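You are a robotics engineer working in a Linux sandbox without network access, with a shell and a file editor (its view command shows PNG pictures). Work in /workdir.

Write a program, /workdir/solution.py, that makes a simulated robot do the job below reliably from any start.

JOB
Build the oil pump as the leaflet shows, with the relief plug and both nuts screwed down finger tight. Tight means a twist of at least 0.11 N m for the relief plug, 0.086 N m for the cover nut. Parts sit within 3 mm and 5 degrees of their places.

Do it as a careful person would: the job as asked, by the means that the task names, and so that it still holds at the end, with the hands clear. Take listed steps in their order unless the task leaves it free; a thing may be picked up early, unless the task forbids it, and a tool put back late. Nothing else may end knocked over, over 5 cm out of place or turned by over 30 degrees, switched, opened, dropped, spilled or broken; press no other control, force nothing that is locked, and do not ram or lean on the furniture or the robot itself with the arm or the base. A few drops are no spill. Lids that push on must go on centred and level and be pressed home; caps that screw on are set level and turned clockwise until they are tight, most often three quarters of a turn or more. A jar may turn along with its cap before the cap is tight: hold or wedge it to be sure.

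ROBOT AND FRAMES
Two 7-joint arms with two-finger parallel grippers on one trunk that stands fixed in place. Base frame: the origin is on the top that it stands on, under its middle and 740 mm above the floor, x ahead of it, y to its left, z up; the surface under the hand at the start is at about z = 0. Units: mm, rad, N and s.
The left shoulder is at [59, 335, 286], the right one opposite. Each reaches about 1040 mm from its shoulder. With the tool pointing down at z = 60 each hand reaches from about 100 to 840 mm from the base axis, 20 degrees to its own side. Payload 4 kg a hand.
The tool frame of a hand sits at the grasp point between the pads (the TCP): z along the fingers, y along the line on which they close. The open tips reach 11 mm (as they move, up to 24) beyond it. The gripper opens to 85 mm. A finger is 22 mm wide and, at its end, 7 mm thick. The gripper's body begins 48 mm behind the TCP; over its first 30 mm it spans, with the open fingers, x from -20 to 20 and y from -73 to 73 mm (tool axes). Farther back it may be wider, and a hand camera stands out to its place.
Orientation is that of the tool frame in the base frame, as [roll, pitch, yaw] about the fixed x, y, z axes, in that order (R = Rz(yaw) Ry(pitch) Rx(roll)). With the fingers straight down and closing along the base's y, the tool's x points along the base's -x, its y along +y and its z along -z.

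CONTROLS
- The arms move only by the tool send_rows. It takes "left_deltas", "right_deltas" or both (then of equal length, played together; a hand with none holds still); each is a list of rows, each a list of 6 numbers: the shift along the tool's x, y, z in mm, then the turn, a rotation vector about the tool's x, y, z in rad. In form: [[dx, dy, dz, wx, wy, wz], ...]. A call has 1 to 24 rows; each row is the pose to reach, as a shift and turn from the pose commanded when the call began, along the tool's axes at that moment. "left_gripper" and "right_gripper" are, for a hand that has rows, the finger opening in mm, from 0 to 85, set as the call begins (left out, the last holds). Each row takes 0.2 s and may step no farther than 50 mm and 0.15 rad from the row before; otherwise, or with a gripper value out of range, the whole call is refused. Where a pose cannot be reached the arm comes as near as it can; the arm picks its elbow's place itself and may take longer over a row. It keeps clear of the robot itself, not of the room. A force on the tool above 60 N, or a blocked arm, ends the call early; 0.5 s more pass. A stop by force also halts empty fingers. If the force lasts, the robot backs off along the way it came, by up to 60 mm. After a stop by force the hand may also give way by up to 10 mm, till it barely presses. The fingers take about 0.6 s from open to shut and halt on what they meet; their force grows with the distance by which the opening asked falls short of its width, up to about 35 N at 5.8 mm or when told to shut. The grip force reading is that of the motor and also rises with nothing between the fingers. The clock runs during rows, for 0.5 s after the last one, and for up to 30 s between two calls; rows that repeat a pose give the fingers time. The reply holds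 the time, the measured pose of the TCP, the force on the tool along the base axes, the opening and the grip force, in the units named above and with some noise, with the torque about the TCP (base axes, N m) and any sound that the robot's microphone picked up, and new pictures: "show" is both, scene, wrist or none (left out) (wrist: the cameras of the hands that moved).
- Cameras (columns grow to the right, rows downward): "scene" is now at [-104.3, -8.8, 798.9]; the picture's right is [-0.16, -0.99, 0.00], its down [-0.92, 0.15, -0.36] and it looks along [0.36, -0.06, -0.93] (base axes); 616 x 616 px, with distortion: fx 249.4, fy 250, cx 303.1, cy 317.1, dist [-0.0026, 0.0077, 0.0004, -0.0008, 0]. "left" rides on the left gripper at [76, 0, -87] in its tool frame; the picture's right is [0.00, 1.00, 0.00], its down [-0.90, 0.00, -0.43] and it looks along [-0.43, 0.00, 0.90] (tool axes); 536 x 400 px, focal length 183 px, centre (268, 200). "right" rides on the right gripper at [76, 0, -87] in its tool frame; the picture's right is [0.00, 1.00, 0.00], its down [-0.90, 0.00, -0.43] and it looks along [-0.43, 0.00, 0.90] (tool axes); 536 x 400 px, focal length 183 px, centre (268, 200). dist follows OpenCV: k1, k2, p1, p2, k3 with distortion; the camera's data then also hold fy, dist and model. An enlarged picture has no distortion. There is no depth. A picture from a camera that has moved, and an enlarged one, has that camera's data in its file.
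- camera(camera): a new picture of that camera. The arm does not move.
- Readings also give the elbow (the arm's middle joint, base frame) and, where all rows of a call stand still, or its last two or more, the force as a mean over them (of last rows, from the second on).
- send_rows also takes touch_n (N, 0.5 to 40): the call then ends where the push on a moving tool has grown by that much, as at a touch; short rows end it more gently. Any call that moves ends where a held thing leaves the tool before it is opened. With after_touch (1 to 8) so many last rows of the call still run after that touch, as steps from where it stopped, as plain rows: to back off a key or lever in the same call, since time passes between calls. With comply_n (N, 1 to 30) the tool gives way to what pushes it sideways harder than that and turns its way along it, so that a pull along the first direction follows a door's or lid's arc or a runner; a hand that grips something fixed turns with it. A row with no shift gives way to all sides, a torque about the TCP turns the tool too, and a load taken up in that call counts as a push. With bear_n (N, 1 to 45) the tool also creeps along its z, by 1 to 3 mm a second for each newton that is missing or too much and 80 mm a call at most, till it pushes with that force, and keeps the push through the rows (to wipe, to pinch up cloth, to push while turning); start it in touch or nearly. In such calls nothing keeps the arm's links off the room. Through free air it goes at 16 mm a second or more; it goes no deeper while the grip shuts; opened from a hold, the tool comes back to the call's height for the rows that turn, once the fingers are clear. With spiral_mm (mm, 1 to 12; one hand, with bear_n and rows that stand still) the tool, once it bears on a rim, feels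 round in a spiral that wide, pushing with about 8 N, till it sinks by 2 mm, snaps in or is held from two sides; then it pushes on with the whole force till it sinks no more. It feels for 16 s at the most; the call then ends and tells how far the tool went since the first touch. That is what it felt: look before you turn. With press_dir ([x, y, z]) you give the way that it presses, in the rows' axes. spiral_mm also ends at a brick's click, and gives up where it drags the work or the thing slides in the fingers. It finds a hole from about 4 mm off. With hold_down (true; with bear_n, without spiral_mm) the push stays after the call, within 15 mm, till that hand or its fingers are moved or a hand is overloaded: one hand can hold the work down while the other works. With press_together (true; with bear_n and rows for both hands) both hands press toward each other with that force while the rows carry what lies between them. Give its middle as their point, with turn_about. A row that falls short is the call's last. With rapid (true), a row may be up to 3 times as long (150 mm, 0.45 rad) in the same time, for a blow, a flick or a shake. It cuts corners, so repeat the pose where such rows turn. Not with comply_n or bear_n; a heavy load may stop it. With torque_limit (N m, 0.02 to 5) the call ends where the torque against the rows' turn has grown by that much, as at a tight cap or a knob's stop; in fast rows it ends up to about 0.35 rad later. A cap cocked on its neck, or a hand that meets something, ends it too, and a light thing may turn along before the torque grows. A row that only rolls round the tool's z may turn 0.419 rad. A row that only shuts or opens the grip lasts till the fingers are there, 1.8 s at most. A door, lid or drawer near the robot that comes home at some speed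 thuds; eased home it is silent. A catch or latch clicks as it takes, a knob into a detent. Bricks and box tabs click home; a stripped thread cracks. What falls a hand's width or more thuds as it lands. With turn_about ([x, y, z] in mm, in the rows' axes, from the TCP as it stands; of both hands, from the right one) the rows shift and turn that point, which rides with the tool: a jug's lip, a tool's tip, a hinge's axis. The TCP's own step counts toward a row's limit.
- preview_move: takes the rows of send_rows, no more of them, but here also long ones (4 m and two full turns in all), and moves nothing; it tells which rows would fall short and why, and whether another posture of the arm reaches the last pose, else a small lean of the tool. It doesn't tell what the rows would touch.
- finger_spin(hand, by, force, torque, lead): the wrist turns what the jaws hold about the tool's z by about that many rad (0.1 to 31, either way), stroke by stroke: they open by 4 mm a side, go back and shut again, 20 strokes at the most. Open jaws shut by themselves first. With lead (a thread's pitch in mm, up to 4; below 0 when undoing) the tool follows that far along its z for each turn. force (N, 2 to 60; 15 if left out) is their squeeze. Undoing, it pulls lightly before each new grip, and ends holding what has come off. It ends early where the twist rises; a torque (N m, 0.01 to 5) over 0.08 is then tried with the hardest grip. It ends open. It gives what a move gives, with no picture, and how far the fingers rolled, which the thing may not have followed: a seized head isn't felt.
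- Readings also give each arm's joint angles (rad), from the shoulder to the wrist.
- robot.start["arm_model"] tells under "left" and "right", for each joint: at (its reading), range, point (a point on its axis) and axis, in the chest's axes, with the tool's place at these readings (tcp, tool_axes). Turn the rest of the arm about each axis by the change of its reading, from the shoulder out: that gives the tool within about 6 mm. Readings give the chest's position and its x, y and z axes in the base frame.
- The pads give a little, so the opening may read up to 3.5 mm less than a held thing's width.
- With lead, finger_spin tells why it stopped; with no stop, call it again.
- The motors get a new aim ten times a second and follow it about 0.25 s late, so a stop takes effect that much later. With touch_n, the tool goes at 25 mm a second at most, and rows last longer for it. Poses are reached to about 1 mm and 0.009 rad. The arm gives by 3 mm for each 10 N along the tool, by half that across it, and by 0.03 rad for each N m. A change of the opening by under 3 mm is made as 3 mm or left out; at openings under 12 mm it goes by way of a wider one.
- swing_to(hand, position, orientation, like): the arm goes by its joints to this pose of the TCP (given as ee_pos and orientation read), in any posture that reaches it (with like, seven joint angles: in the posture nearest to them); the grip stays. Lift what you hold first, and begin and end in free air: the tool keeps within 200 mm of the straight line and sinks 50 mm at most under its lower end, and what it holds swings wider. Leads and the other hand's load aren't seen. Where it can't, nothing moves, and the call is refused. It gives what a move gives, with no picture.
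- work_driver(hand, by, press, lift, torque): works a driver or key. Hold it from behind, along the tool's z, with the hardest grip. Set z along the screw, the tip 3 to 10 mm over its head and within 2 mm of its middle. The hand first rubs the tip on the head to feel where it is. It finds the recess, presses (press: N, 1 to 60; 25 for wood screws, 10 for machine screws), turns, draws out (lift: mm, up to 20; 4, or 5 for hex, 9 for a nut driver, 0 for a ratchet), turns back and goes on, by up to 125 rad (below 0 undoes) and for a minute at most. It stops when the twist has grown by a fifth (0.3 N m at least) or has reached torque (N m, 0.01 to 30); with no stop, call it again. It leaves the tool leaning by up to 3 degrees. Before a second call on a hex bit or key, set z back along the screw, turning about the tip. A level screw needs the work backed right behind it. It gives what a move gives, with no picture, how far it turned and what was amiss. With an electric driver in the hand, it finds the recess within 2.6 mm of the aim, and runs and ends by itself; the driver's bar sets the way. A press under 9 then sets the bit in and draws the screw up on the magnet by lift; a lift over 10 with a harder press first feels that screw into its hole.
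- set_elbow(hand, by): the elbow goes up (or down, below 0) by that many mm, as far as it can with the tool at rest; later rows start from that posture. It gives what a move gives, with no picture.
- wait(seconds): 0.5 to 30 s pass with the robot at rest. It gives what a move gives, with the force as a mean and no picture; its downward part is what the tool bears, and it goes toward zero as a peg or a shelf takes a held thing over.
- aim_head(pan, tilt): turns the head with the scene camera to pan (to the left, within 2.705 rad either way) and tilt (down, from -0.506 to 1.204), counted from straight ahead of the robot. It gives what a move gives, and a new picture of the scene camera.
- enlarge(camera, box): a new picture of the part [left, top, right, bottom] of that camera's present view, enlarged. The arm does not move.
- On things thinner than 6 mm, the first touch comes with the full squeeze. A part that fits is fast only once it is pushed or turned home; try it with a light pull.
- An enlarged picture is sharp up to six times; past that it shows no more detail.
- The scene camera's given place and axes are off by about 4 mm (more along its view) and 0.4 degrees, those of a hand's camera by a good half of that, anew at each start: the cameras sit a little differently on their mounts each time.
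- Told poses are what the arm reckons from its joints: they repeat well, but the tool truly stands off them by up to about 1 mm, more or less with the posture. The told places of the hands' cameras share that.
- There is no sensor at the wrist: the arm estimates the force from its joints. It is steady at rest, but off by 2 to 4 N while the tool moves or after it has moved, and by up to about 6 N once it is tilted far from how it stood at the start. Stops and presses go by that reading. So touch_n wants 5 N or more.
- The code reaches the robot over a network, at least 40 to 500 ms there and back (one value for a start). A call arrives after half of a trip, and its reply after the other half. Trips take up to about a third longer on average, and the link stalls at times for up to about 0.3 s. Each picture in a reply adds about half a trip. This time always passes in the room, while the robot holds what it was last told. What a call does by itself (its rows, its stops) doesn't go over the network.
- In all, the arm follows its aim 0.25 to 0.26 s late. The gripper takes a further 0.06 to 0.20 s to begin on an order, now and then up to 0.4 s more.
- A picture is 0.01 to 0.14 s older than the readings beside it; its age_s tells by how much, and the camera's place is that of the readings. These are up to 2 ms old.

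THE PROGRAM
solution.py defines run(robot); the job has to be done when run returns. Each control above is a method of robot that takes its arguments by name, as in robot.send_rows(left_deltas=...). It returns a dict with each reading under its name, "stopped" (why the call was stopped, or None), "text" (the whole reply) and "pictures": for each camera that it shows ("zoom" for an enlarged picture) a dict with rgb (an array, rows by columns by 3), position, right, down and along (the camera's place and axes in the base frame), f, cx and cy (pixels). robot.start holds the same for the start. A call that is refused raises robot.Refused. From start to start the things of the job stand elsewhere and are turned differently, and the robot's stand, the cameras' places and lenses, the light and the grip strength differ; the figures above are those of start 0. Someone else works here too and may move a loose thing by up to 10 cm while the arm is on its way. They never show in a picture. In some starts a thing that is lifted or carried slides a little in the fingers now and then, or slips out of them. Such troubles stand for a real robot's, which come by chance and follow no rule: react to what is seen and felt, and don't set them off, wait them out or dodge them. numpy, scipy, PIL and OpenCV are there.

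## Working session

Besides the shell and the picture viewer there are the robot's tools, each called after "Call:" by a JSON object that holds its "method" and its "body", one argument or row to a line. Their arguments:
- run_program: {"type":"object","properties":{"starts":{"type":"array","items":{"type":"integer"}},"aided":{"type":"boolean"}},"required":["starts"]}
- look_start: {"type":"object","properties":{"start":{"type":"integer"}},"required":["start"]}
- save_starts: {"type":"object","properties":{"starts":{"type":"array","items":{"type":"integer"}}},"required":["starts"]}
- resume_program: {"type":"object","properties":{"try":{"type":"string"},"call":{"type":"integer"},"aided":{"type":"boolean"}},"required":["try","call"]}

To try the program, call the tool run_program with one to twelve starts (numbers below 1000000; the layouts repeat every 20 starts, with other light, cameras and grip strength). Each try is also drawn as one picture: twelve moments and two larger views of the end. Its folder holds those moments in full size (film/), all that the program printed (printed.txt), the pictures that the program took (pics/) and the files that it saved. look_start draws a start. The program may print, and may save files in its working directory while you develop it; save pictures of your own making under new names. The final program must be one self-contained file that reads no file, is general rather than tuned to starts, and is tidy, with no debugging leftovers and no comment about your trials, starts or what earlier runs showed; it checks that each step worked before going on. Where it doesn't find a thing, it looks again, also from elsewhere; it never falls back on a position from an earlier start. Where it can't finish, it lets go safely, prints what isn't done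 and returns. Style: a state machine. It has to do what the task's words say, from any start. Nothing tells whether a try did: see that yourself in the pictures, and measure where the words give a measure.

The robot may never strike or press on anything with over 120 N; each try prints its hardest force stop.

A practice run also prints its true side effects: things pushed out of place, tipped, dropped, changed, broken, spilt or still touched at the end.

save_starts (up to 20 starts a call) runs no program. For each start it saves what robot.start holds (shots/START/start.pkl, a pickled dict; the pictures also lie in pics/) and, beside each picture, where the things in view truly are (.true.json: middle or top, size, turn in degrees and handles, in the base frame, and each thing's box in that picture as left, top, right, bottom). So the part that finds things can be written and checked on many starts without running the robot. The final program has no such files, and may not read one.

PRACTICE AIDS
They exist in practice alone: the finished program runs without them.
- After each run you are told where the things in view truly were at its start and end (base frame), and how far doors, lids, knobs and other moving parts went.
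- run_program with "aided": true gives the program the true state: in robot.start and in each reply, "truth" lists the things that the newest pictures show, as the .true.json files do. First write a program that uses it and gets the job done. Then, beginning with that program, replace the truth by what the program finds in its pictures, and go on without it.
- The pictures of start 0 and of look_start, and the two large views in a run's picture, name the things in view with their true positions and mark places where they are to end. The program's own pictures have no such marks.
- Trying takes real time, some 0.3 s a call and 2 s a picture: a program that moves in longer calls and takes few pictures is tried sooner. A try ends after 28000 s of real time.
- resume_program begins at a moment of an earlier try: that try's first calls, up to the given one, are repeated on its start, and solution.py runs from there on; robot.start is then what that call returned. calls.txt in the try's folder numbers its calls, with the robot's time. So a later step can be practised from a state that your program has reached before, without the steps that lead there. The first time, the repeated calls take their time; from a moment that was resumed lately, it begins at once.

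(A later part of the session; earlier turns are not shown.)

```bash
cd /workdir && cat dev/t15.py && cat dev/t18.py && cat dev/th.py && cat dev/build.sh dev/ed.py dev/res.sh dev/lg.sh
```

```text
exec(open('dev/th.py').read())
import glob,sys
rng=np.random.default_rng(int(sys.argv[1]))
dirs=sorted(glob.glob('runs/051_*')+glob.glob('runs/047_*'))
dirs=[d for d in dirs if glob.glob(d+'/*choose.z')][::-1][int(sys.argv[1])%2::2]
t00=time.time()
for d in dirs:
  f=sorted(glob.glob(d+'/*choose.z'))[2]
  out=[]; D=[]
  for kind,tilt in ((PLUNGER,np.pi/2),(PLUNGER,np.pi/2),(PLUNGER,np.pi/2),(SPRING,np.pi/2),(PLUG,np.pi),(PLUG,1.7),(NUT,np.pi),(NUT,1.7),(DRIVE,1.66)):
    j=thaw(open(f,'rb').read(),Fake()); b=j.bench
    j.note_trouble=lambda t:None
    j.steps=[s for s in STEPS if s.kind is kind][-1:]; j.failed=[]
    b.parts=[p for p in b.parts if p.shape is not kind]
    if kind is DRIVE: b.seated=[]
    while True:
        pl=b.pump.middle*[1,1,0]+np.r_[rng.uniform(-260,260,2),0]
        if pl[0]>130 and b.distances(np.array([pl+8*UP]),far=60)[0]>7.9 and min(x.distance(np.array([pl+5*UP]),80)[0] for x in b.things())>kind.radius+12: break
    part=resting(kind,rot(UP*rng.uniform(0,TURN))@rot([0,tilt,0]),pl); b.parts.append(part)
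    seq=''
    for k in range(7):
        st=j.choose()
        if st is not State.GRASP: seq+='X'; break
        p=j.plan; j.hand=p.hand
        if p.seats: seq+='S'; break
        T=next(p.targets)[1]; D.append(spread(T[:3,3],p.part.middle)); b.parts.remove(p.part)
        z=T[2,2]
        if abs(z)>0.75: R=rot(swing(T[:3,2],UP*np.sign(z)))@T[:3,:3]; seq+='u'
        else:
            R=T[:3,:3]; seq+='l'
            if kind.period: R=rot(swing(T[:3,2],unit(T[:3,2]*[1,1,0])+UP*np.tan(np.pi/2-(1.66 if kind is DRIVE else 1.7))))@R
        b.parts.append(settled(resting(kind,R,p.part.at(T).middle*[1,1,0]),b.pump))
    out.append(kind.name.split()[-1][:4]+':'+seq+('' if seq[-1]=='S' else str(pl[:2].round())))
  print(d[5:],' '.join(out),round(time.time()-t00),'carry',int(np.mean(D)),int(max(D)),flush=True)
exec(open('dev/th.py').read())
import glob
for d,pl in (('runs/051_start206',(358,144)),('runs/051_start209',(357,446))):
    j=thaw(open(sorted(glob.glob(d+'/*choose.z'))[2],'rb').read(),Fake()); b=j.bench
    j.steps=list(STEPS[2:]); b.parts=[p for p in b.parts if p.shape is not PLUNGER]
    part=settled(resting(PLUNGER,rot(UP*1.0)@rot([0,np.pi/2,0]),np.r_[pl,0.]),b.pump); b.parts.append(part)
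    print(d,'pump',b.pump.middle,'leaflet',b.leaflet.middle,'unknown',b.unknown.mean())
    P=sorted(((c+3*ease_of_taking(j.hands,b,p),tuple(p)) for c,p in b.free_places(part)))
    print(len(P))
    for c,p in P[:22]:
        print(round(c,2),np.array(p[:2]),' '.join('%.1f'%e if e<9 else ' - ' for e in [ease_of_taking(j.hands,b,np.array(p),t*TURN/12) for t in range(12)]))
    if '209' in d:
        j.note_trouble=lambda t:None
        for k in range(3):
            j.choose(); p=j.plan; j.hand=p.hand; T=next(p.targets)[1]; b.parts.remove(p.part); q=settled(resting(PLUNGER,T[:3,:3],p.part.at(T).middle*[1,1,0]),b.pump); b.parts.append(q)
            print(p.hand.side,q.middle,q.axis,ease_of_taking(j.hands,b,q.middle*[1,1,0],heading(T[:3,2])))
            rk=[(h,0.) for h in j.hands]
            print([ (round(c,1),pp.hand.side) for c,pp in itertools.islice(staging_plans(rk,b,q,j.hands,False),3)])
            for g in grips(q):
                G=q.pose@g.tool
                if G[2,2]>-0.55 and G[2,0]>0 and abs(g.cost-2.45)<0.01: print('    ',G[:3,3],[(round(h.strain(G),2),round(h.strain(backed(G,HOVER)),2),h.forearm_meets(b.leaflet,G),h.forearm_meets(b.leaflet,backed(G,HOVER)),grasp_cost(h,b,q,g)) for h in j.hands])
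"""thaw(run,start,call,state) -> job with a fake robot"""
exec(open('dev/off.py').read())
import io,zlib
np.set_printoptions(precision=2,suppress=True,linewidth=200)
_h=open('dev/hook.py').read(); exec(_h[_h.index('def thaw'):_h.index('def _keep')])
class Fake:
    class Refused(Exception): pass
    def preview_move(s,**k): return dict(text='ok')
def job_at(r,s,call,state): return thaw(open(f'{rundir(r,s)}/s{call:04d}_{state}.z','rb').read(),Fake())
#!/bin/bash
# build.sh [extra files]: all of src plus extras
cd /workdir; cat src/*.py "$@" > solution.py
def sub(f,a,b):
    s=open(f).read(); assert s.count(a)==1,(f,a,s.count(a)); open(f,'w').write(s.replace(a,b))
def cut(f,a,b,new):
    s=open(f).read(); i=s.index(a); j=s.index(b,i) if b else len(s); open(f,'w').write(s[:i]+new+s[j:])
#!/bin/bash
# res.sh rundir call state [extras]
cd /workdir; f=$(printf "runs/$1/s%04d_$3.z" $2); echo "FROZEN=('$(base64 -w0 $f)','${3^^}',$2)" > /tmp/frozen.py; shift 3
dev/build.sh dev/hook.py /tmp/frozen.py "$@"
#!/bin/bash
# lg.sh run start from to : compact log between robot times
awk -v a=${3:-0} -v b=${4:-99999} '$1+0>=a && $1+0<=b' /workdir/runs/$(printf %03d $1)_start$2/log.txt | grep -v -E "freeze|travel|CHOOSE|GRASP|CARRY|SEAT|CHECK|SCREW|send 1  foot" | sed -e 's/bear_n,press_dir/BEAR/' -e 's/err \[[^]]*\] \[[^]]*\]//' -e 's/  */ /g' -e 's/\[ /[/g' | cut -c1-${5:-190}
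```

```bash
cd /workdir && cat src/48_bench.py && cat src/70_job.py
```

```text
# ----------------------------------------------------------------------------- what is on the bench

TALLEST = 245.0  # no unknown thing on the bench is taken to be taller than this
CELL = 5.0
COLUMN = Shape([cylinder(50, 0, 340)], gap=20.0)
POST = Shape([cylinder(53, 0, 25), Prism(rectangle(38, 26), [(0, 1), (330, 1)])], gap=20.0)


class Bench:
    """The things that have been found, and a map of where the bare bench has been seen."""

    def __init__(self, shoulders):
        self.robot = [Body(POST, np.eye(4))] + [Body(COLUMN, pose(s * [1, 1, 0])) for s in shoulders]
        self.pump = self.leaflet = None
        self.holders, self.parts, self.seated = [], [], []
        self.cells = (lattice((700, 1000, 0), CELL) + [400, 0, 0]).reshape(281, 401, 3)
        self.bare = np.zeros(self.cells.shape[:2], bool)
        from_robot = [np.linalg.norm(self.cells - body.pose[:3, 3], axis=2) for body in self.robot]
        self.unknown = np.min(from_robot, axis=0) > 100

    def things(self, without=None):
        bodies = (self.pump, self.leaflet, *self.holders, *self.parts, *self.seated)
        return [body for body in bodies if body and body is not without]

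    def near(self, point, reach, without=None):
        return [body for body in self.things(without) if spread(body.middle, point) < body.shape.radius + reach]

    def accounts_for(self, point):
        """Whether a known part lies at a place."""
        return any(part.distance(np.r_[point[:2], part.lowest + 4][None])[0] < 4 for part in self.parts)

    def index(self, points):
        cells = np.clip(np.rint((points - self.cells[0, 0])[..., :2] / CELL), 0, np.array(self.bare.shape) - 1)
        return cells[..., 0].astype(int), cells[..., 1].astype(int)

    def take_in(self, view, least=0.0):
        """Updates the maps from a view. Unknown is what no view has shown as bare bench or as a known thing.

        Patches under least mm2 are taken for low things, which a hand passes over.
        """
        pixels = view.index(view.project(self.cells))
        shown = view.clear[pixels] & (np.linalg.norm(self.cells - view.eye, axis=2) < 1.9 * view.eye[2])
        self.bare[shown] = grown(grown(view.colours["bench"], -3), 3)[pixels][shown]
        low = [piece for body in self.things(self.leaflet) for piece in body.pieces()]
        if self.leaflet:
            low.append(self.leaflet.pieces()[0] * [1, 1, 0])
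        unknown = ~(self.bare & shown | grown(view.cover(low)[pixels] & shown, 3))
        _, labels, stats, _ = cv2.connectedComponentsWithStats(grown(grown(unknown, -2), 2).astype(np.uint8))
        self.unknown &= (labels > 0) & (stats[labels, cv2.CC_STAT_AREA] * CELL ** 2 > least)
        self.unknown = grown(grown(self.unknown, -2), 2)

    def distances(self, points, without=None, far=40.0, leeway=0.0):
        """Each point's distance from the bench top and from anything known, as far as it is under far.

        The robot's own body counts as farther off by the leeway.
        """
        least = np.minimum(points[:, 2], far)
        for body in self.things(without) + self.robot:
            doubt = 5.0 - leeway if body in self.robot else 5.0 * (body is self.leaflet)
            near = np.sum((points - body.middle) ** 2, axis=1) < (body.shape.radius + far) ** 2
            if near.any():
                least[near] = np.minimum(least[near], body.distance(points[near], far) - doubt)
        return least

    def room(self, points, gaps, without=None, leeway=0.0):
        """The least free distance round some points, less the gaps that they need."""
        return float((self.distances(points, without, leeway=leeway) - gaps).min())

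    def free_places(self, part):
        """Bare places where a part can be put down, as (cost, place). They aren't behind the leaflet."""
        _, labels, stats, _ = cv2.connectedComponentsWithStats((~self.bare).astype(np.uint8))
        own = np.linalg.norm(self.cells - part.middle * [1, 1, 0], axis=2) < part.shape.radius + 25
        taken = (labels > 0) & (stats[labels, cv2.CC_STAT_AREA] > 3) & ~own
        clear = cv2.distanceTransform((~taken).astype(np.uint8), cv2.DIST_L2, 5) * CELL
        pump, radius = self.pump.middle, part.shape.radius
        for place, room in zip(self.cells[::8, ::8].reshape(-1, 3), clear[::8, ::8].ravel()):
            if room < radius + 20 or spread(place, pump) > 420 or place[0] <= 200:
                continue
            room = min(room, *[body.distance(place[None] + 5 * UP, 120)[0] for body in self.things(part)])
            if room > radius + 20 and not (self.leaflet and self.leaflet.distance(np.linspace(place, pump)).min() < 30):
                yield 60 / (room - radius) + (spread(place, pump) + spread(place, part.middle)) / 400, place

    def hidden(self, points, eye, without=None):
        """Which points lie behind something known."""
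        return np.any([body.hides(points, eye) for body in self.things(without) + self.robot], axis=0)

    def risk(self, points):
        """0 if none of some points lies where an unknown thing may stand; else 1 and the share of those that do."""
        inside = self.unknown[self.index(points)] & (points[:, 2] < TALLEST)
        return float(inside.any() + inside.mean())


# ----------------------------------------------------------------------------- the job

HEAD_AIMS = ((0.0, 1.1), (0.45, 1.0), (-0.45, 1.0))
PLATE_PLACES = ((48, 62), (-48, 62), (60, -25), (-60, 10))  # where the blue spring may lie unseen on the blue plate
MOST_EFFORTS = 16  # how often things may go wrong or a part be put down, in one step
IN_TOWER = (PLUNGER, SPRING)  # these end deep in the bore, where only their tops show
TWISTS = {IDLER: 0.12, COVER: 0.03}  # how far these are turned to and fro to find the teeth or the studs


class State(Enum):
    START = auto()
    SURVEY = auto()
    MAP = auto()
    CALIBRATE = auto()
    FIND = auto()
    SEARCH = auto()
    CHOOSE = auto()
    DRAG = auto()
    GRASP = auto()
    CARRY = auto()
    SET_DOWN = auto()
    SEAT = auto()
    SCREW = auto()
    UNSCREW = auto()
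    PUSH_HOME = auto()
    CHECK = auto()
    RECOVER = auto()
    FINISH = auto()
    END = auto()


class Job:
    """The state machine. Each state is the method of its name, and returns the next state."""

    def __init__(self, robot):
        self.robot = robot
        self.state = State.START
        self.hands = [Hand(robot, side) for side in ("left", "right")]
        self.hand = None  # the hand at work; any other is parked
        self.scene = Camera(robot, "scene")
        self.bench = Bench([hand.shoulder for hand in self.hands])
        self.steps = list(STEPS)  # those that are still to do
        self.head_aims = itertools.cycle(HEAD_AIMS)
        self.overview = []  # the newest views of the scene camera: a wide one, then enlarged ones
        self.spots = []  # where a part may be
        self.searches = []  # places to look over from above; None for a new survey
        self.plan = self.target = None
        self.failed = []  # the grasps that have failed in this step, as (hand, pose)
        self.at_seat = False  # whether the part of this step was last known to be at its seat
        self.felt_home = False  # whether it has been felt to be tight, or level with the tower's rim
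        self.tight = False  # whether the plunger has stayed high in its bore
        self.efforts = 0

    @property
    def step(self):
        return self.steps[0]

    @property
    def bearing(self):
        return FIRM if self.tight and self.step.at == TOWER_AT else BEARING

    def run(self):
        while self.state is not State.END:
            if self.efforts > MOST_EFFORTS:
                self.state = State.FINISH
            try:
                self.state = getattr(self, self.state.name.lower())()
            except (Trouble, self.robot.Refused) as trouble:
                self.note_trouble(trouble)
                self.state = State.END if self.state is State.FINISH else State.RECOVER
        undone = ", ".join(step.kind.name for step in self.steps)
        print(f"Not done: {undone}." if undone else "The pump is built.")

    # ------------------------------------------------------------------------- getting to know the bench

    def start(self):
        for hand in self.hands:
            hand.move(at_height(hand.aim, 400))
        for hand in sorted(self.hands, key=lambda hand: -abs(hand.at[1, 3])):
            hand.swing_to(hand.parking)
        return State.SURVEY

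    def survey(self):
        """Takes pictures of the whole bench, with the arms out of the way."""
        self.use(None)
        pan, tilt = next(self.head_aims)
        place = camera_pose(self.robot.aim_head(pan=pan, tilt=tilt)["pictures"]["scene"])
        arms = [piece for hand in self.hands for piece in hand.outline()]
        arms += [piece for body in self.bench.robot for piece in body.pieces()]
        wide = self.scene.enlarge(place, np.array([330.0, 0, 0]), 800, arms)
        self.scene.learn_bench(wide, lattice((150, 500, 0), 10) + [270, 0, 0])
        if not any(hand.calibrated for hand in self.hands):
            quality, pump = find_pump(wide)
            if quality < 0.3:
                raise Trouble("the pump is not in view")
            self.bench.pump = pump
        middles = [apply(self.bench.pump.pose, [x, y, 0]) for x in (-320, 20, 360) for y in (-100, 220)]
        self.overview = [wide] + [self.scene.enlarge(place, middle, 225, arms) for middle in middles]
        return State.MAP

    def map(self):
        """Finds what stands round the pump in the pictures of the survey."""
        bench, (wide, *tiles) = self.bench, self.overview
        bench.leaflet = find_leaflet(wide, bench.pump, bench.leaflet)[1] or bench.leaflet
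        bench.holders = find_holders(tiles, bench.pump.middle, [body for body in (bench.pump, bench.leaflet) if body])
        bench.take_in(wide, 11000)
        if not all(hand.calibrated for hand in self.hands):
            return State.CALIBRATE
        self.note_spots(tiles)
        return State.FIND

    def calibrate(self):
        """Measures the pump with each hand's camera, which tells how that camera and the scene camera sit."""
        bench = self.bench
        for hand in [hand for hand in self.hands if not hand.calibrated]:
            middle = ball(apply(bench.pump.pose, [0, 10, 45]))
            views = self.views_of(middle, 90, 4, hand, distance=110, without=bench.pump)
            bare = grown(bench.bare, -4) & (np.linalg.norm(bench.cells - bench.pump.middle, axis=2) < 300)
            hand.camera.learn_bench(hand.look(bench.pump.middle, 400), bench.cells[bare])
            pump = calibrate(bench.pump, views)
            if support(pump, views) < 0.5:
                raise Trouble(f"the {hand.side} camera does not make out the pump")
            if any(other.calibrated for other in self.hands):
                hand.bias = pump.middle - bench.pump.middle
                hand.aim = hand.at = shifted(hand.at, -hand.bias)
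            else:
                told = self.overview[0].told
                self.scene.correction = inverse(told) @ pump.pose @ inverse(bench.pump.pose) @ told
                fit(pump, self.overview[1:], (4, 3, 2, 1.5, 1), FIXED, camera_doubt=HEAD_DOUBT)
                bench.pump = pump
            hand.calibrated = True
        self.search_round(bench.pump.middle)
        return State.MAP

    # ------------------------------------------------------------------------- finding the parts

    def find(self):
        """Looks closely at the likeliest spot, till all parts that are still needed are known."""
        bench, missing = self.bench, self.missing()
        self.spots = [spot for spot in self.spots if set(spot.kinds) & missing and not bench.accounts_for(spot.middle)]
        if not self.spots:
            return State.SEARCH if missing else State.CHOOSE
        spot = max(self.spots, key=self.promise)
        self.spots = [other for other in self.spots
                      if other.kinds != spot.kinds or spread(other.middle, spot.middle) > 14]
        radius = max(kind.radius for kind in spot.kinds) + spot.reach + 8
        part = recognise(spot, self.views_of(ball(spot.middle), radius, 3), bench)
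        if part:
            bench.parts = [other for other in bench.parts if spread(other.middle, part.middle) > 8] + [part]
            self.look_round(part.middle)
        return State.FIND

    def search(self):
        """Looks over another piece of the bench for the parts that are missing."""
        if not self.searches:
            return State.CHOOSE if any(part.shape is self.step.kind for part in self.bench.parts) else State.FINISH
        place = self.searches.pop(0)
        if place is None:
            return State.SURVEY
        if isinstance(place, Spot):
            self.spots.append(place)
        else:
            self.note_spots(self.views_of(ball(place), 150, 1, distance=200, slant=0.0))
        return State.FIND

    def missing(self):
        known = [part.shape for part in self.bench.parts]
        needed = [step.kind for step in self.steps]
        return {kind for kind in needed if known.count(kind) < needed.count(kind)}

    def promise(self, spot):
        """The cover comes first, since its pieces look like gears; then likely spots near the hand."""
        way = spread(spot.middle, self.hand.at[:3, 3]) if self.hand else 0.0
        return (COVER in spot.kinds) + spot.merit - way / 2000

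    def note_spots(self, views):
        self.spots += [spot for view in views for spot in spots_in(view, self.bench, self.missing())]

    def search_round(self, point, first=()):
        """Sets out the search: some places, then all round the pump, the nearest to a point first."""
        pump = self.bench.pump
        plate = [Spot((SPRING,), apply(pump.pose, [x, y, 28]), 1.0, 36.0) for x, y in PLATE_PLACES]
        places = [place for place in lattice((340, 510, 0), 170) + pump.middle * [1, 1, 0]
                  if place[0] > 60 and spread(place, pump.middle) < 540]
        places.sort(key=lambda place: spread(place, point))
        self.searches = [*first, None, *plate, *places, None]

    def look_again(self, kind, point):
        """Sets out the search for a part that has just been left at a point."""
        self.spots.append(Spot((kind,), point, 2.0, 20.0))
        self.search_round(point, [point])

    # ------------------------------------------------------------------------- moving a part

    def choose(self):
        """Chooses the hand, the grip and the place for the next move of a part."""
        bench, step = self.bench, self.step
        upright = bench.pump.pose @ pose([*step.at, 95], downward(0))
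        seaters = [hand for hand in self.hands if not step.lead or hand.strain(upright, any_roll=True) < 1]
        ranked = [(hand, float(hand is not self.hand)) for hand in self.hands]

        def untried(plan):
            return not any(hand is plan.hand and apart(T, plan.grasp) < 45 for hand, T in self.failed)
< truncated lines 296-310 >
...t for part in bench.parts if part.shape is self.step.kind)
        choices = [] if self.step.entered(part, bench.pump) else drags(self.hands, bench, part)
        for _, (hand, start, way) in itertools.islice(choices, 0, 20, 5):
            self.use(hand)
            over = shifted(start, 3 * UP)
            if travel(hand, bench, backed(over, HOVER), 0.0, then=[start, shifted(start, way)]):
                if not hand.move(over, 8, rest=2, touch_n=8):
                    hand.press([hand.aim] * 5)
                    hand.press(hand.path(hand.aim, shifted(hand.aim, way), 2.5))
                hand.move(backed(hand.aim, HOVER), 15)
                self.look_again(part.shape, part.middle + 0.7 * way)
                break
        bench.parts.remove(part)
        if not self.searches:
            self.search_round(part.middle)
        return State.FIND

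    def grasp(self):
        """Makes sure that the part is still there, and takes it."""
        bench, plan, hand, name = self.bench, self.plan, self.plan.hand, self.step.kind.name
        self.use(hand)
        self.failed.append((hand, plan.grasp))  # till it has worked
        if not travel(hand, bench, backed(plan.grasp, HOVER), plan.opening, then=[plan.grasp]):
            return State.CHOOSE
        bench.parts.remove(plan.part)
        expected = plan.part.middle
        view = hand.look(expected, plan.part.shape.radius + 12)
        quality, plan.part = best_fit([plan.part], [view], CLOSE, RESTING, bench.near(expected, 80))
        if quality < 0.45 or spread(plan.part.middle, expected) > 2.0:
            raise Trouble(f"the {name} is not where it was")
        near = backed(plan.grasp, HOVER - 10)
        if hand.follow(hand.path(hand.aim, near) + hand.path(near, plan.grasp, 10), rest=3, touch_n=8):
            raise Trouble(f"the fingers met something on their way to the {name}")
        aside = (inverse(plan.grasp) @ hand.at)[:3, 3] * [1, 0, 1]
        hand.set_fingers(0)
        if not -4.0 < hand.width - plan.grip.width < 2.5:
            hand.set_fingers(plan.opening)
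            raise Trouble(f"the fingers did not close on the {name}")
        self.failed.pop()
        hand.load = plan.part.at(shifted(inverse(plan.grip.tool), -aside))
        if self.step.lead and self.step.entered(plan.part, bench.pump) and hand.is_fast():
            return State.UNSCREW if self.felt_home else State.SCREW
        return State.CARRY

    def carry(self):
        """Takes the part to just over its seat, or over the place where it is to be put down."""
        hand, self.at_seat, self.felt_home = self.hand, False, False
        targets, to_tool = list(itertools.islice(self.plan.targets, 8)), inverse(hand.load.pose)
        for by_way_of_parking in (False, True):
            if by_way_of_parking:
                park(hand, self.bench)
            for _, self.target in targets:
                over = at_height(self.target, self.step.hover) if self.plan.seats else shifted(self.target, 15 * UP)
                end = at_height(self.target, self.step.let_go) if self.plan.seats else self.target
                if travel(hand, self.bench, over @ to_tool, then=[end @ to_tool]):
                    return State.SEAT if self.plan.seats else State.SET_DOWN
        self.failed.append((hand, self.plan.grasp))
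        raise Trouble(f"there is no way to carry the {self.step.kind.name} on")

    def set_down(self):
        """Puts the part down on the bench, to be taken anew."""
        hand, part = self.hand, self.plan.part.at(self.target)
        self.look_at_load(hand.held.middle)
        hand.bring(shifted(self.target, 0.3 * UP), 5)
        if hand.held.lowest > part.lowest + 8:
            raise Trouble(f"something is in the way under the {part.shape.name}")
        self.let_go()
        self.efforts += 1
        self.look_again(part.shape, part.middle)
        return State.FIND

    # ------------------------------------------------------------------------- fitting a part

    def seat(self):
        """Lowers the part into its seat; a threaded one is given its first turn."""
        hand, step = self.hand, self.step
        for _ in range(3):
            home = self.line_up()
            hand.move(at_height(home, step.entry + 2.5) @ inverse(hand.load.pose), 8, rest=2)
            self.at_seat = True
            entered = self.start_thread() if step.lead else self.insert(home)
            if entered or not hand.holding:
                break
            hand.move(shifted(hand.aim, UP * (step.hover - hand.held.pose[2, 3])), 10, rest=3)
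        else:
            raise Trouble(f"the {step.kind.name} does not go in")
        if step.lead and hand.holding:
            return State.SCREW
        self.let_go()
        return State.CHECK

    def line_up(self):
        """Measures the part and the pump in one picture and brings them in line. Returns the part's pose at home."""
        hand, bench, step = self.hand, self.bench, self.step
        for _ in range(3):
            view = self.look_at_load(at_height(self.target, step.rim)[:3, 3])
            pump = fit(bench.pump, [view], (1.5, 1.0, 0.6), NEARLY_FIXED, [hand.held] + bench.seated, self.target)
            home = pump.pose @ inverse(bench.pump.pose) @ self.target
            over = at_height(home, step.hover)
            if apart(hand.held.pose, over) < 5:
                break
            hand.move(over @ inverse(hand.load.pose), 10, rest=3)
        return home

    def look_at_load(self, point):
        """A view of the load and of a point under it. Notes how the load sits in the fingers."""
        hand, held = self.hand, self.hand.held
        view = hand.look((held.middle + point) / 2, max(held.shape.radius + 20, 55))
        quality, held = find_in_hand(hand, view, self.bench.near(point, 80))
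        if not hand.holding:
            raise Trouble(f"the {held.shape.name} has left the fingers")
        if quality > 0.35:
            hand.load = held.at(inverse(hand.at) @ held.pose)
        return view

    def insert(self, home):
        """Pushes the part down as far as the fingers can follow, feeling for the way if it meets an edge."""
        hand, step = self.hand, self.step

        def push():
            way = hand.held.pose[2, 3] - step.let_go
            if way > 0 and hand.holding:
                hand.press([hand.aim] * min(int(way / 3) + 6, 24), self.bearing)
            return hand.held.pose[2, 3] < step.inside or not hand.holding

        if push():
            return True
        if step.kind in IN_TOWER:
            for turn in np.arange(7) * 2.4:
                foot = hand.held.pose[2, 3]
                clear = at_height(home, foot + 5 if foot < step.inside + 4 else step.entry + 4)
                hand.move(shifted(clear, 0.7 * level(turn)) @ inverse(hand.load.pose), 8, rest=2)
                if push():
                    return True
            return hand.held.pose[2, 3] < step.inside + 4
        if step.kind in TWISTS:
            axis = apply(hand.held.pose, [*HANDLES[step.kind][0].at, 0])
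            hand.press([about(axis, UP * TWISTS[step.kind] * np.sin(t)) @ hand.aim for t in np.linspace(0, TURN, 21)])
            if push():
                return True
        hand.press([hand.aim] * 3, spiral_mm=3)
        return push()

    def start_thread(self):
        """Sets the part on its thread, turns it half round and tries it with a light pull."""
        hand = self.hand
        hand.press([hand.aim] * 5, self.bearing)
        turns = np.arange(1, 15) / 14 * min(3.5, 2.8 - hand.roll_sign * hand.joints[6])
        hand.press([hand.aim @ pose(rotation=rot(UP * turn)) for turn in turns], self.bearing)
        return hand.is_fast()

    def screw(self):
        """Turns the part till it is tight. If the hand strays, it is set back on the part's axis between turns."""
        hand, step = self.hand, self.step
        start, way = hand.at, hand.held.pose[2, 3] - step.home
        for turns in range(1, 11):
            ended = hand.spin(TURN, step.lead, step.torque)
            self.felt_home = "twist" in ended
            if ended:
                break
            upright = rot(swing(hand.at[:3, 2], start[:3, 2])) @ hand.at[:3, :3]
            on_axis = pose(start[:3, 3] - UP * min(turns * step.lead, way), upright)
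            if apart(hand.at, on_axis) > 3:
                hand.move(on_axis, 4, rest=2)
        if not self.felt_home:
            self.failed.append((hand, hand.at))
        self.let_go()
        return State.CHECK

    def unscrew(self):
        """Takes off a part that has got tight before it is home, to set it on anew."""
        hand, step = self.hand, self.step
        for _ in range(4):
            hand.spin(-24.0, -step.lead)
            if hand.width < self.plan.grip.width + 2.5:
                return State.CARRY
        self.let_go()
        raise Trouble(f"the {step.kind.name} does not come off")

    def push_home(self):
        """Rubs and pushes the top of a part that stands out of the tower with the shut fingers."""
        hand, part = self.hand, self.bench.parts[-1]
        top = np.r_[self.target[:2, 3], part.pose[2, 3] + part.shape.high[2]]
        poses = [pose(top + UP * (tip_reach(0) + 14), downward(turn)) for turn in np.arange(12) * TURN / 12]
        poses.sort(key=lambda T: apart(hand.aim, T) + 1000 * hand.strain(T))
        if any(travel(hand, self.bench, T, 0.0) for T in poses[:3]):
            hand.press([hand.aim] * 8)
            hand.press([shifted(hand.aim, 2 * np.sin(turn / 4) * level(turn)) for turn in np.linspace(0, 2 * TURN, 24)])
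            hand.press([hand.aim] * 12, FIRM)
            self.felt_home = hand.at[2, 3] - tip_reach(0) < TOWER_TOP + 3
            hand.move(backed(hand.aim, HOVER), 15)
        if not self.felt_home:
            self.note_trouble(f"the {part.shape.name} can't be pushed in")
            return State.CHOOSE
        self.bench.parts.remove(part)
        return State.CHECK

    def check(self):
        """Looks whether the part is home."""
        bench, step, self.at_seat = self.bench, self.step, False
        part = Body(step.kind, at_height(self.target, step.home))
        upper = apply(part.pose, step.kind.points[step.kind.points[:, 2] > step.kind.middle[2]][::5])
        others, radius = bench.things(), step.kind.radius + 12
        standing = part.at(at_height(self.target, step.entry))  # the hand keeps clear of this, in case it isn't home
        bench.seated.append(standing)
        try:
            if step.kind in IN_TOWER:
                views = self.views_of(upper, radius, 1, self.hand, without=standing, slant=0.0)
                views += self.views_of(ball(standing.pose[:3, 3]), radius, 1, self.hand, without=standing)
            else:
                views = self.views_of(upper, radius, 2, self.hand, without=standing)
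        finally:
            bench.seated.remove(standing)
        quality, part = find_in_seat(step, part.pose, views, others)
        if quality < 0.3 or colour_share(part, views, others) < 0.4:
            raise Trouble(f"the {step.kind.name} is not in its seat")
        foot = part.pose[2, 3]
        if step.kind in IN_TOWER:  # level with the rim will do, since the next part drives it on
            home = self.felt_home or foot + step.kind.high[2] < TOWER_TOP - 3
        else:
            home = foot < step.home + 2.5 and (self.felt_home or not step.lead)
        if not home:
            self.note_trouble(f"the {step.kind.name} is not home")
            bench.parts.append(part)
            self.at_seat = True
            return State.PUSH_HOME if step.kind in IN_TOWER and foot < step.let_go + 4 else State.CHOOSE
        if step.kind is PLUNGER:
            self.tight = foot > step.home + 12
        bench.seated.append(part.at(at_height(part.pose, step.home)))
        self.steps.pop(0)
        self.efforts, self.failed, self.felt_home = 0, [], False
        return State.FIND if self.steps else State.FINISH

    # ------------------------------------------------------------------------- when things go wrong, and the end

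    def recover(self):
        """Puts a part that is still held back where it was; else parks the hand and looks for the part."""
        hand = self.hand
        if not all(hand.calibrated for hand in self.hands):
            return State.SURVEY
        if hand and hand.holding:
            self.plan.seats, self.plan.targets = False, iter([(0.0, self.plan.part.pose)])
            return State.CARRY
        if hand:
            if hand.load and self.plan.seats and spread(hand.held.middle, self.target[:3, 3]) < 80:
                self.at_seat = True  # it may have fallen in
            hand.load = None
            self.search_round(hand.at[:3, 3], [hand.at[:3, 3] * [1, 1, 0]])
            self.use(None)
        return State.CHECK if self.at_seat else State.FIND

    def finish(self):
        """Sets down what is still held, and parks the hands."""
        if self.hand and self.hand.holding:
            held = self.hand.held
            self.hand.bring(shifted(held.pose, -UP * held.lowest), 10)
            self.let_go()
        self.use(None)
        return State.END

    # ------------------------------------------------------------------------- shared by the states

    def note_trouble(self, trouble):
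        print(f"Trouble: {trouble}")
        self.efforts += 1

    def use(self, hand):
        """Parks the hand at work, unless it is the one that is wanted and its arm is in a good posture."""
        if self.hand and (self.hand is not hand or hand.wound_up):
            park(self.hand, self.bench)
        self.hand = hand

    def let_go(self):
        hand = self.hand
        hand.set_fingers(self.plan.grip.width + RELEASE)
        hand.load = None
        hand.move(backed(hand.aim, HOVER), 15)

    def look_round(self, point):
        """If something unknown may stand near a point, takes a wide view of it with the hand at work."""
        if self.hand.calibrated and self.bench.risk(point + lattice((140, 140, 0), 20)):
            self.bench.take_in(self.hand.look(point, 400))

    def views_of(self, points, radius, count, hand=None, **options):
        """Views of some points from different sides, by a given hand or else by the one that is best placed."""
        def ease(hand):
            return next(viewpoints(hand, self.bench, points, **options), (np.inf,))[0] + (hand is not self.hand)

        self.use(hand or min(self.hands, key=ease))
        views = []
        for _ in range(count):
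            choices = itertools.islice(viewpoints(self.hand, self.bench, points, views, **options), 0, 40, 5)
            if any(travel(self.hand, self.bench, T, 85.0) for _, T in choices):
                views.append(self.hand.look(points.mean(0), radius))
                self.look_round(points.mean(0))
        if not views:
            raise Trouble("no hand gets a view of the place")
        return views


def run(robot):
    Job(robot).run()
```

```bash
cd /workdir && cat src/50_hand.py src/45_gripper.py src/10_geom.py
```

```text
# ----------------------------------------------------------------------------- arms

SPAN = (256.0, 708.0)  # the distances from shoulder to wrist that the elbow allows
TOUCH = 6.0  # the push that counts as a touch
BEARING = 10.0  # the push that a part is set into its seat with
FIRM = 25.0  # the push for a tight fit
GIVE = 0.3  # how far the arm gives under a push, in mm for each N
OVER_PARTS = 108.0  # the height at which an empty hand passes over any part


class Trouble(Exception):
    """Something did not go as planned."""


def downward(yaw):
    """The tool's axes with the fingers down and the camera on the side that yaw points to."""
    return np.c_[level(yaw), -level(yaw + np.pi / 2), -UP]


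def between(A, B, count, extra_roll=0.0):
    """Poses from A to B, without A: a straight line, the shortest lean and a roll about the tool's z."""
    lean = swing(A[:3, 2], B[:3, 2])
    roll = heading((rot(lean) @ A[:3, :3]).T @ B[:3, 0]) + extra_roll
    return [pose(A[:3, 3] + s * (B[:3, 3] - A[:3, 3]), rot(s * lean) @ A[:3, :3] @ rot(UP * s * roll))
            for s in np.arange(1, count + 1) / count]


def apart(A, B):
    """How long the way between two poses is, with a radian counted as 150 mm."""
    turn = np.arccos(np.clip((np.sum(A[:3, :3] * B[:3, :3]) - 1) / 2, -1, 1))
    return float(np.linalg.norm(A[:3, 3] - B[:3, 3]) + 150 * turn)


class Hand:
    """One arm with its gripper and camera. It keeps track of the pose that it was last told."""

    def __init__(self, robot, side):
        self.robot, self.side = robot, side
        self.outward = 1 if side == "left" else -1
        self.bias = np.zeros(3)  # how far its readings are off, against those of the hand that was calibrated first
        self.read(robot.start)
        self.aim, self.opening = self.at, 85.0
        self.camera = Camera(robot, side)
        self.mount = pose(CAMERA_AT, self.at[:3, :3].T @ camera_pose(self.camera.lens)[:3, :3])
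        self.calibrated = False
        self.load = None  # what it holds, as a body in the tool's frame
        model = robot.start["arm_model"][side]
        self.shoulder = np.array(robot.start["chest position"]) + model["point"][1]
        self.roll_sign = np.sign(np.array(model["axis"][6]) @ self.at[:3, 2])
        self.roll_zero = self.joints[6] + self.roll_sign * heading(np.array(model["axis"][5]) @ self.at[:3, :3])
        self.parking = pose([220, self.outward * 560, 430], downward(-self.outward * 0.9))

    def read(self, reply):
        self.reply = reply
        self.at = pose(reply[f"{self.side}_ee_pos"] - self.bias,
                       Rotation.from_euler("xyz", reply[f"{self.side}_orientation"]).as_matrix())
        self.width = reply[f"{self.side}_width"]
        self.joints = np.array(reply[f"{self.side}_joint angles"])
        self.elbow = np.array(reply[f"{self.side}_elbow"])

    @property
    def holding(self):
        return self.load is not None and self.width > 5

    @property
    def held(self):
        """The load in the base frame."""
        return self.load.at(self.at @ self.load.pose)

    @property
    def wound_up(self):
        """Whether the shoulder's joints have wandered far from their middles, or the wrist is rolled the other way."""
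        roll = self.posture(self.at)[3]
        return abs(self.joints[0]) > 2.0 or abs(self.joints[2]) > 1.7 or abs(self.joints[6] - roll) > 2

    def arm(self, T):
        """Where elbow and wrist are at a pose, with the elbow up."""
        wrist = T[:3, 3] - WRIST_BACK * T[:3, 2]
        span = np.linalg.norm(wrist - self.shoulder)
        line = (wrist - self.shoulder) / span
        along = (span ** 2 + UPPER_ARM ** 2 - FOREARM ** 2) / (2 * span)
        rise = np.sqrt(max(UPPER_ARM ** 2 - along ** 2, 1.0))
        return self.shoulder + along * line + rise * unit(UP - line * line[2]), wrist

    def posture(self, T):
        """With the elbow up: the distance from shoulder to wrist, and the wrist's swivel, bend and roll."""
        elbow, wrist = self.arm(T)
        line, forearm = wrist - self.shoulder, wrist - elbow
        hinge = cross(forearm, T[:3, 2])
        roll = wrap(self.roll_zero - self.roll_sign * heading(hinge @ T[:3, :3]))
        return np.linalg.norm(line), angle_between(hinge, cross(UP, line)), angle_between(forearm, T[:3, 2]), roll

    def forearm_meets(self, body, T):
        """Whether the forearm may meet a tall body at a pose. The elbow may be off to either side."""
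        elbow, wrist = self.arm(T)
        if not body or min(elbow[2], wrist[2]) > 2 * body.middle[2] + 100:
            return False
        elbows = [apply(about(wrist, swivel * unit(wrist - self.shoulder)), elbow) for swivel in (-0.6, 0.0, 0.6)]
        return body.distance(np.linspace(wrist, elbows, 10).reshape(-1, 3), 70).min() < 62

    def strain(self, T, any_roll=False):
        """0 for an easy pose, 1 at the limit of the arm's reach or of a joint."""
        span, swivel, bend, roll = self.posture(T)
        aside = spread(T[:3, 3] - WRIST_BACK * T[:3, 2], self.shoulder)
        return max(0.0, 1 - (span - SPAN[0]) / 60, 1 - (SPAN[1] - span) / 60, 1 - (aside - 130) / 60,
                   1 - (2.0 - swivel) / 0.6, 1 - (bend - 0.16) / 0.2, 1 - (1.97 - bend) / 0.2,
                   0.0 if any_roll else 1 - (2.92 - abs(roll)) / 0.3)

    def skin(self, T, opening=None):
        """Points on the hand and its load at a pose, with the gaps that they need."""
        points, gaps = gripper_skin(round(self.opening if opening is None else opening))
        if self.load:
            held = apply(self.load.pose, self.load.shape.points[::3])
            points, gaps = np.concatenate([points, held]), np.r_[gaps, np.zeros(len(held))]
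        return apply(T, points), gaps

    def outline(self):
        """The convex pieces of the whole arm, where it is now."""
        wrist = self.at[:3, 3] - WRIST_BACK * self.at[:3, 2]
        joints = [self.shoulder * [1, 1, 0], self.shoulder, self.elbow, wrist]
        return ([tube_skin(a - 30 * unit(b - a), b + 30 * unit(b - a), 54, 30) for a, b in zip(joints, joints[1:])]
                + [apply(self.at, points) for points, _ in gripper_pieces(round(self.width))])

    def path(self, A, B, stride=45.0):
        """The poses of the rows from A to B, rolling the way round that the wrist allows."""
        rolls = np.unwrap([self.posture(T)[3] for T in [A] + between(A, B, 4)])
        if A is self.aim:
            rolls += TURN * np.round((self.joints[6] - rolls[0]) / TURN)
        overwound = abs(rolls[-1]) > max(np.pi, abs(rolls[0]) + 0.1)
        extra = -self.roll_sign * TURN * np.round(rolls[-1] / TURN) if overwound else 0.0
        turn = 20 * np.linalg.norm(rotvec(A[:3, :3].T @ between(A, B, 20, extra)[0][:3, :3]))
        return between(A, B, int(max(np.linalg.norm(B[:3, 3] - A[:3, 3]) / stride, turn / 0.135)) + 1, extra)

    def rows(self, poses):
        rows, turn = [], np.zeros(3)
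        for step in inverse(self.aim) @ np.array(poses):
            short = rotvec(step[:3, :3])
            turn = min((short, short - TURN * unit(short)), key=lambda v: np.linalg.norm(v - turn))
            rows.append([float(v) for v in np.r_[step[:3, 3], turn]])
        return rows

    def send(self, poses, opening=None, **options):
        """One call. Returns why it ended early, or None."""
        options[f"{self.side}_deltas"] = self.rows(poses)
        if opening is not None:
            options[f"{self.side}_gripper"] = self.opening = float(np.clip(opening, 0, 85))
        self.read(self.robot.send_rows(**options))
        ended = self.reply["stopped"] or next((key for key in self.reply if "out of reach" in key), None)
        if ended and "left the tool" in ended:
            self.read(self.robot.wait(seconds=1.0))  # till the empty fingers have shut
        self.aim = self.at if ended or "bear_n" in options else poses[-1]
        return ended

    def follow(self, poses, opening=None, rest=0, **options):
        """Goes through some poses, and rests for some rows. Returns why it ended early, or None."""
        poses = list(poses) + [poses[-1]] * rest
        size = int(np.ceil(len(poses) / np.ceil(len(poses) / 22)))
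        for first in range(0, len(poses), size):
            ended = self.send(poses[first:first + size], opening, **options)
            if ended:
                return ended
        if rest and apart(self.aim, self.at) > 2.0:
            self.aim = self.at
        return None

    def move(self, T, stride=45.0, **options):
        return self.follow(self.path(self.aim, T, stride), **options)

    def bring(self, T, stride, **options):
        """Moves the load to a pose, but stops at a touch."""
        return self.move(T @ inverse(self.load.pose), stride, rest=2, touch_n=TOUCH, **options)

    def press(self, poses, force=BEARING, **options):
        """Goes through some poses while it bears downward, and then eases off."""
        self.send(poses, bear_n=force, press_dir=[float(v) for v in -self.aim[2, :3]], **options)
        self.send([shifted(self.aim, UP * GIVE * force)])
        self.aim = self.at

    def spin(self, by, lead, torque=0.3):
        """Turns the load about the tool's axis. Returns why it ended early, or an empty text."""
        self.read(self.robot.finger_spin(hand=self.side, by=by, lead=lead, torque=torque))
        self.aim, self.opening = self.at, self.width
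        return self.reply["stopped"] or ""

    def is_fast(self):
        """Whether the load holds against a light pull."""
        start = self.aim
        self.move(shifted(start, 4 * UP), 2, rest=1)
        fast = self.at[2, 3] - start[2, 3] < 1.8
        if fast:
            self.send([shifted(self.aim, -4 * UP)])
            self.aim = self.at
        return fast

    def set_fingers(self, opening):
        return self.send([self.aim], opening)

    def reaches(self, poses):
        """Whether the arm can go through these poses from where it is."""
        some = [poses[int(k)] for k in np.linspace(0, len(poses) - 1, min(len(poses), 24))]
        return "fall short" not in self.robot.preview_move(**{f"{self.side}_deltas": self.rows(some)})["text"]

    def swing_to(self, T):
        """Goes to a pose by the joints, ending with the elbow up."""
        wrist = T[:3, 3] - WRIST_BACK * T[:3, 2]
        _, _, bend, roll = self.posture(T)
        like = [-self.outward * heading(wrist - self.shoulder), -0.1, 0.0, 1.5, 0.0, float(bend), float(roll)]
        angles = Rotation.from_matrix(T[:3, :3]).as_euler("xyz").tolist()
        self.read(self.robot.swing_to(hand=self.side, position=T[:3, 3].tolist(), orientation=angles, like=like))
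        self.aim = self.at

    def leave_parking(self, point):
        """Swings a parked arm round toward a point. A straight way there would wind up its shoulder."""
        turn = self.outward * heading(point - self.shoulder)
        if apart(self.aim, self.parking) < 30 and turn < 0.45:
            toward = self.outward * max(turn, -1.0)
            with suppress(self.robot.Refused):
                self.swing_to(pose(self.shoulder * [1, 1, 0] + 480 * level(toward) + 400 * UP, downward(toward)))

    def look(self, point, radius):
        fingers = [apply(self.at, points) for points, _ in gripper_pieces(round(self.width))[:11]]
        view = self.camera.enlarge(self.at @ self.mount, point, radius, fingers)
        view.told[:3, 3] = apply(self.at, self.mount[:3, 3])
        return view


# ----------------------------------------------------------------------------- ways through the air

def routes(hand, bench, goal, opening, margin=12.0):
    """Ways to a pose, the shortest first: up, across (maybe by way of an easy pose), and down."""
    start = hand.aim
    opening = max(opening, hand.opening)
    ends = [hand.skin(T, opening) for T in (start, goal)]
    strain = max(1.0, hand.strain(start) + 0.05)
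    cramped = min((body.distance(points) - gaps).min() for body in bench.robot for points, gaps in ends)
    leeway = max(0.0, margin + 6 - cramped)  # it may come as near to the robot's body as it is at either end
    floor = 0.0 if hand.load else min(OVER_PARTS, max(points[:, 2].min() for points, _ in ends) - 1)
    stride = 32.0 if hand.load else 45.0
    legs = {}

    def leg(A, B, upright):
        """The poses of one straight leg and its risk; no poses if it can't be used."""
        if (id(A), id(B)) not in legs:
            poses, risk = [] if A is B else hand.path(A, B, stride), 0.0
            if any(hand.strain(T) > strain for T in poses):
                poses = None
            for T in [] if upright or not poses else between(A, poses[0], 1) + [
                    P for a, b in zip(poses, poses[1:]) for P in between(a, b, 2)] + [A]:
                points, gaps = hand.skin(T, opening)
                risk = max(risk, bench.risk(points))
                if (points[:, 2].min() < floor or bench.room(points, gaps, leeway=leeway) < margin
                        or hand.forearm_meets(bench.leaflet, T)):
                    poses = None
                    break
            legs[id(A), id(B)] = poses, risk
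        return legs[id(A), id(B)]

    rises, falls = ([T] + [shifted(T, UP * z) for z in (25, 50, 80, 120, 180, 250, 330)] for T in (start, goal))
    toward = heading(bench.pump.middle - hand.shoulder)
    hubs = [None] + [pose(hand.shoulder * [1, 1, 0] + 420 * level(toward + turn) + UP * z, downward(toward + turn))
                     for z in (170, 270, 370) for turn in (0, hand.outward * 0.7, hand.outward * 1.5)]
    ways = [[start, a] + [hub] * (hub is not None) + [b, goal] for a in rises for b in falls for hub in hubs]
    ways.sort(key=lambda way: sum(map(apart, way, way[1:])))
    for allowed in (max(bench.risk(points) for points, _ in ends), np.inf):
        for way in ways:
            poses = []
            for k in (0, len(way) - 2, *range(1, len(way) - 2)):
                part, risk = leg(way[k], way[k + 1], k in (0, len(way) - 2))
                if part is None or risk > allowed:
                    break
                poses.append((k, part + part[-1:]))
            else:
                yield [T for _, part in sorted(poses, key=lambda entry: entry[0]) for T in part] or [goal]


def travel(hand, bench, goal, opening=None, then=()):
    """Takes a hand to a pose. False if there is no way there, or on through the poses of then."""
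    opening = hand.opening if opening is None else opening
    hand.leave_parking(goal[:3, 3])
    for poses in itertools.islice(routes(hand, bench, goal, opening), 0, 12, 5):
        if hand.reaches(poses + list(then)):
            ended = hand.follow(poses, opening if opening < hand.opening else None, rest=3)
            if ended:
                raise Trouble(f"the {hand.side} hand was stopped on its way: {ended}")
            if opening > hand.opening:
                hand.set_fingers(opening)
            return True
    return False


def park(hand, bench):
    """Takes a hand out of the way, and its arm into the usual posture."""
    with suppress(Trouble):
        travel(hand, bench, hand.parking)
    if hand.at[2, 3] < 380:
        hand.move(at_height(hand.aim, 400))
    hand.swing_to(hand.parking)


def ball(point):
    """Points round a place, over the bench top."""
    return point + lattice((8, 8, 8), 8) + UP * max(0.0, 9 - point[2])


def viewpoints(hand, bench, points, earlier=(), distance=135.0, without=None, slant=0.45):
    """Poses from which a hand's camera sees some points well and from another side than earlier, the best first."""
    point = points.mean(0)
    leans = [np.zeros(3)] + [size * level(k * TURN / 6) for size in (0.35, 0.7) for k in range(6)]
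    sides = [unit(view.eye - point) for view in earlier]
    options = []
    aheads = (-45, 0, 50) if slant else (50, CAMERA_AT[0])
    for lean, yaw, ahead, farther in itertools.product(leans, np.arange(12) * TURN / 12, aheads, (0, 60, 150)):
        axes = rot(lean) @ downward(yaw)
        T = pose(point - axes @ [ahead, 0, distance + farther], axes)
        side = unit(apply(T, hand.mount[:3, 3]) - point)
        sameness = sum(max(0.0, 0.65 - angle_between(side, other)) for other in sides)
        cost = (5 * sameness + 1.5 * abs(angle_between(side, UP) - slant) + 1.2 * np.linalg.norm(lean) + farther / 150
                + apart(hand.aim, T) / 900)
        options.append((cost, T))

    def judge(T):
        skin, gaps = hand.skin(T, 85)
        if (hand.strain(T) >= 1 or skin[:, 2].min() < OVER_PARTS or bench.room(skin, gaps) < 14
                or hand.forearm_meets(bench.leaflet, T)):
            return None
        hidden = bench.hidden(points, apply(T, hand.mount[:3, 3]), without)
        return 0.5 * hand.strain(T) + 4 * hidden.mean() + 12 * bench.risk(skin), T

    return cheapest_first(options, judge, 200)


# ----------------------------------------------------------------------------- the gripper's shape

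PAD_HALF, PAD_LENGTH = 11.0, 37.5
CAMERA_AT = (76, 0, -87)
UPPER_ARM, FOREARM, WRIST_BACK = 420.8, 314.4, 310.0


def tip_reach(opening):
    """How far the finger tips reach beyond the TCP at an opening."""
    return np.sqrt(57.5 ** 2 - (opening / 2 - 5.7) ** 2) - 33.0


def box_skin(spans, step):
    axes = [np.linspace(a, b, int(abs(b - a) / step) + 2) for a, b in spans]
    grid = np.stack(np.meshgrid(*axes, indexing="ij"), -1)
    skin = np.ones(grid.shape[:3], bool)
    skin[1:-1, 1:-1, 1:-1] = False
    return grid[skin]


def tube_skin(a, b, radius, step):
    side = unit(np.cross(b - a, [0.31, 0.93, 0.17]))
    ring = regular(int(TURN * radius / step) + 4) @ [side, np.cross(unit(b - a), side)] * radius
    return (np.linspace(a, b, int(np.linalg.norm(b - a) / step) + 2)[:, None] + ring).reshape(-1, 3)


@lru_cache(maxsize=None)
def gripper_pieces(opening):
    """The convex pieces of a hand in its tool frame, each as points on its skin and the gap that they need."""
    half, tip = opening / 2, tip_reach(opening)
    finger = [(PAD_HALF, (0, 7), (-PAD_LENGTH, 0), 2.5, 0.0), (9, (7, 13), (-PAD_LENGTH, -4.5), 3.5, 0.0),
              (19, (0, 14), (-58, -38), 6, 1.0), (14, (13, 21), (-45, -30), 6, 1.0), (14, (14, 32), (-60, -41), 6, 1.0)]
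    pieces = [(box_skin([(-x, x), side * (half + np.array(y)), tip + np.array(z)], step), gap)
              for side in (-1, 1) for x, y, z, step, gap in finger]
    return pieces + [(box_skin([(-20, 20), (-66, 66), (-78, min(tip - 57, -40))], 10), 3.0),
                     (box_skin([(40, 95), (-25, 25), (-113, -75)], 12), 5.0),
                     (box_skin([(-60, -37), (-25, 25), (-115, -75)], 12), 5.0),
                     (tube_skin(-75 * UP, -125 * UP, 41, 12), 5.0),
                     (tube_skin(-125 * UP, -185 * UP, 58, 20), 8.0),
                     (tube_skin(-185 * UP, -360 * UP, 50, 25), 10.0)]


@lru_cache(maxsize=None)
def finger_tips(width):
    """A few points on the finger tips, when they are opened just enough to pass over a thing of some width."""
    tip = box_skin([(-PAD_HALF, PAD_HALF), (width / 2 + 2.5, width / 2 + 9.5), (-15, 0)], 12) + UP * tip_reach(width)
    return np.r_[tip, tip * [1, -1, 1]]


@lru_cache(maxsize=None)
def gripper_skin(opening):
    pieces = gripper_pieces(opening)
    return np.concatenate([p for p, _ in pieces]), np.concatenate([np.full(len(p), gap) for p, gap in pieces])


# ----------------------------------------------------------------------------- geometry

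UP = np.array([0.0, 0.0, 1.0])
TURN = 2 * np.pi


def unit(v):
    v = np.asarray(v, float)
    return v / (np.linalg.norm(v, axis=-1, keepdims=True) + 1e-12)


def cross(a, b):
    return np.array([a[1] * b[2] - a[2] * b[1], a[2] * b[0] - a[0] * b[2], a[0] * b[1] - a[1] * b[0]])


def rot(vector):
    return cv2.Rodrigues(np.asarray(vector, float))[0]


def rotvec(matrix):
    return Rotation.from_matrix(matrix).as_rotvec()


def pose(position=(0, 0, 0), rotation=None):
    out = np.eye(4)
    out[:3, 3] = position
    if rotation is not None:
        out[:3, :3] = rotation
    return out


def inverse(T):
    return pose(-T[:3, :3].T @ T[:3, 3], T[:3, :3].T)


def apply(T, points):
    return np.asarray(points, float) @ T[:3, :3].T + T[:3, 3]


def about(point, vector):
    """The motion that turns about a point."""
    R = rot(vector)
    return pose(point - R @ point, R)


def shifted(T, offset):
    return pose(T[:3, 3] + offset, T[:3, :3])


def at_height(T, z):
    return pose([*T[:2, 3], z], T[:3, :3])


def heading(v):
    return float(np.arctan2(v[1], v[0]))


def level(angle):
    return np.array([np.cos(angle), np.sin(angle), 0.0])


def wrap(angle, period=TURN):
    return (angle + period / 2) % period - period / 2


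def angle_between(a, b):
    return float(np.arctan2(np.linalg.norm(cross(a, b)), np.dot(a, b)))


def swing(a, b):
    """The shortest turn that takes direction a to direction b, as a rotation vector."""
    return unit(cross(a, b)) * angle_between(a, b)


def cheapest_first(options, judge, enough=25):
    """Yields results by their whole cost. Options are (cost, option); judge gives (further cost, result) or None."""
    good = []
    for cost, option in sorted(options, key=lambda entry: entry[0]):
        while good and (good[0][0] <= cost or len(good) >= enough):
            yield good.pop(0)
        verdict = judge(option)
        if verdict:
            good = sorted(good + [(cost + verdict[0], verdict[1])], key=lambda entry: entry[0])
    yield from good


def spread(a, b):
    """Distance in the plane of the bench."""
    return float(np.linalg.norm(np.asarray(a)[:2] - np.asarray(b)[:2]))
```

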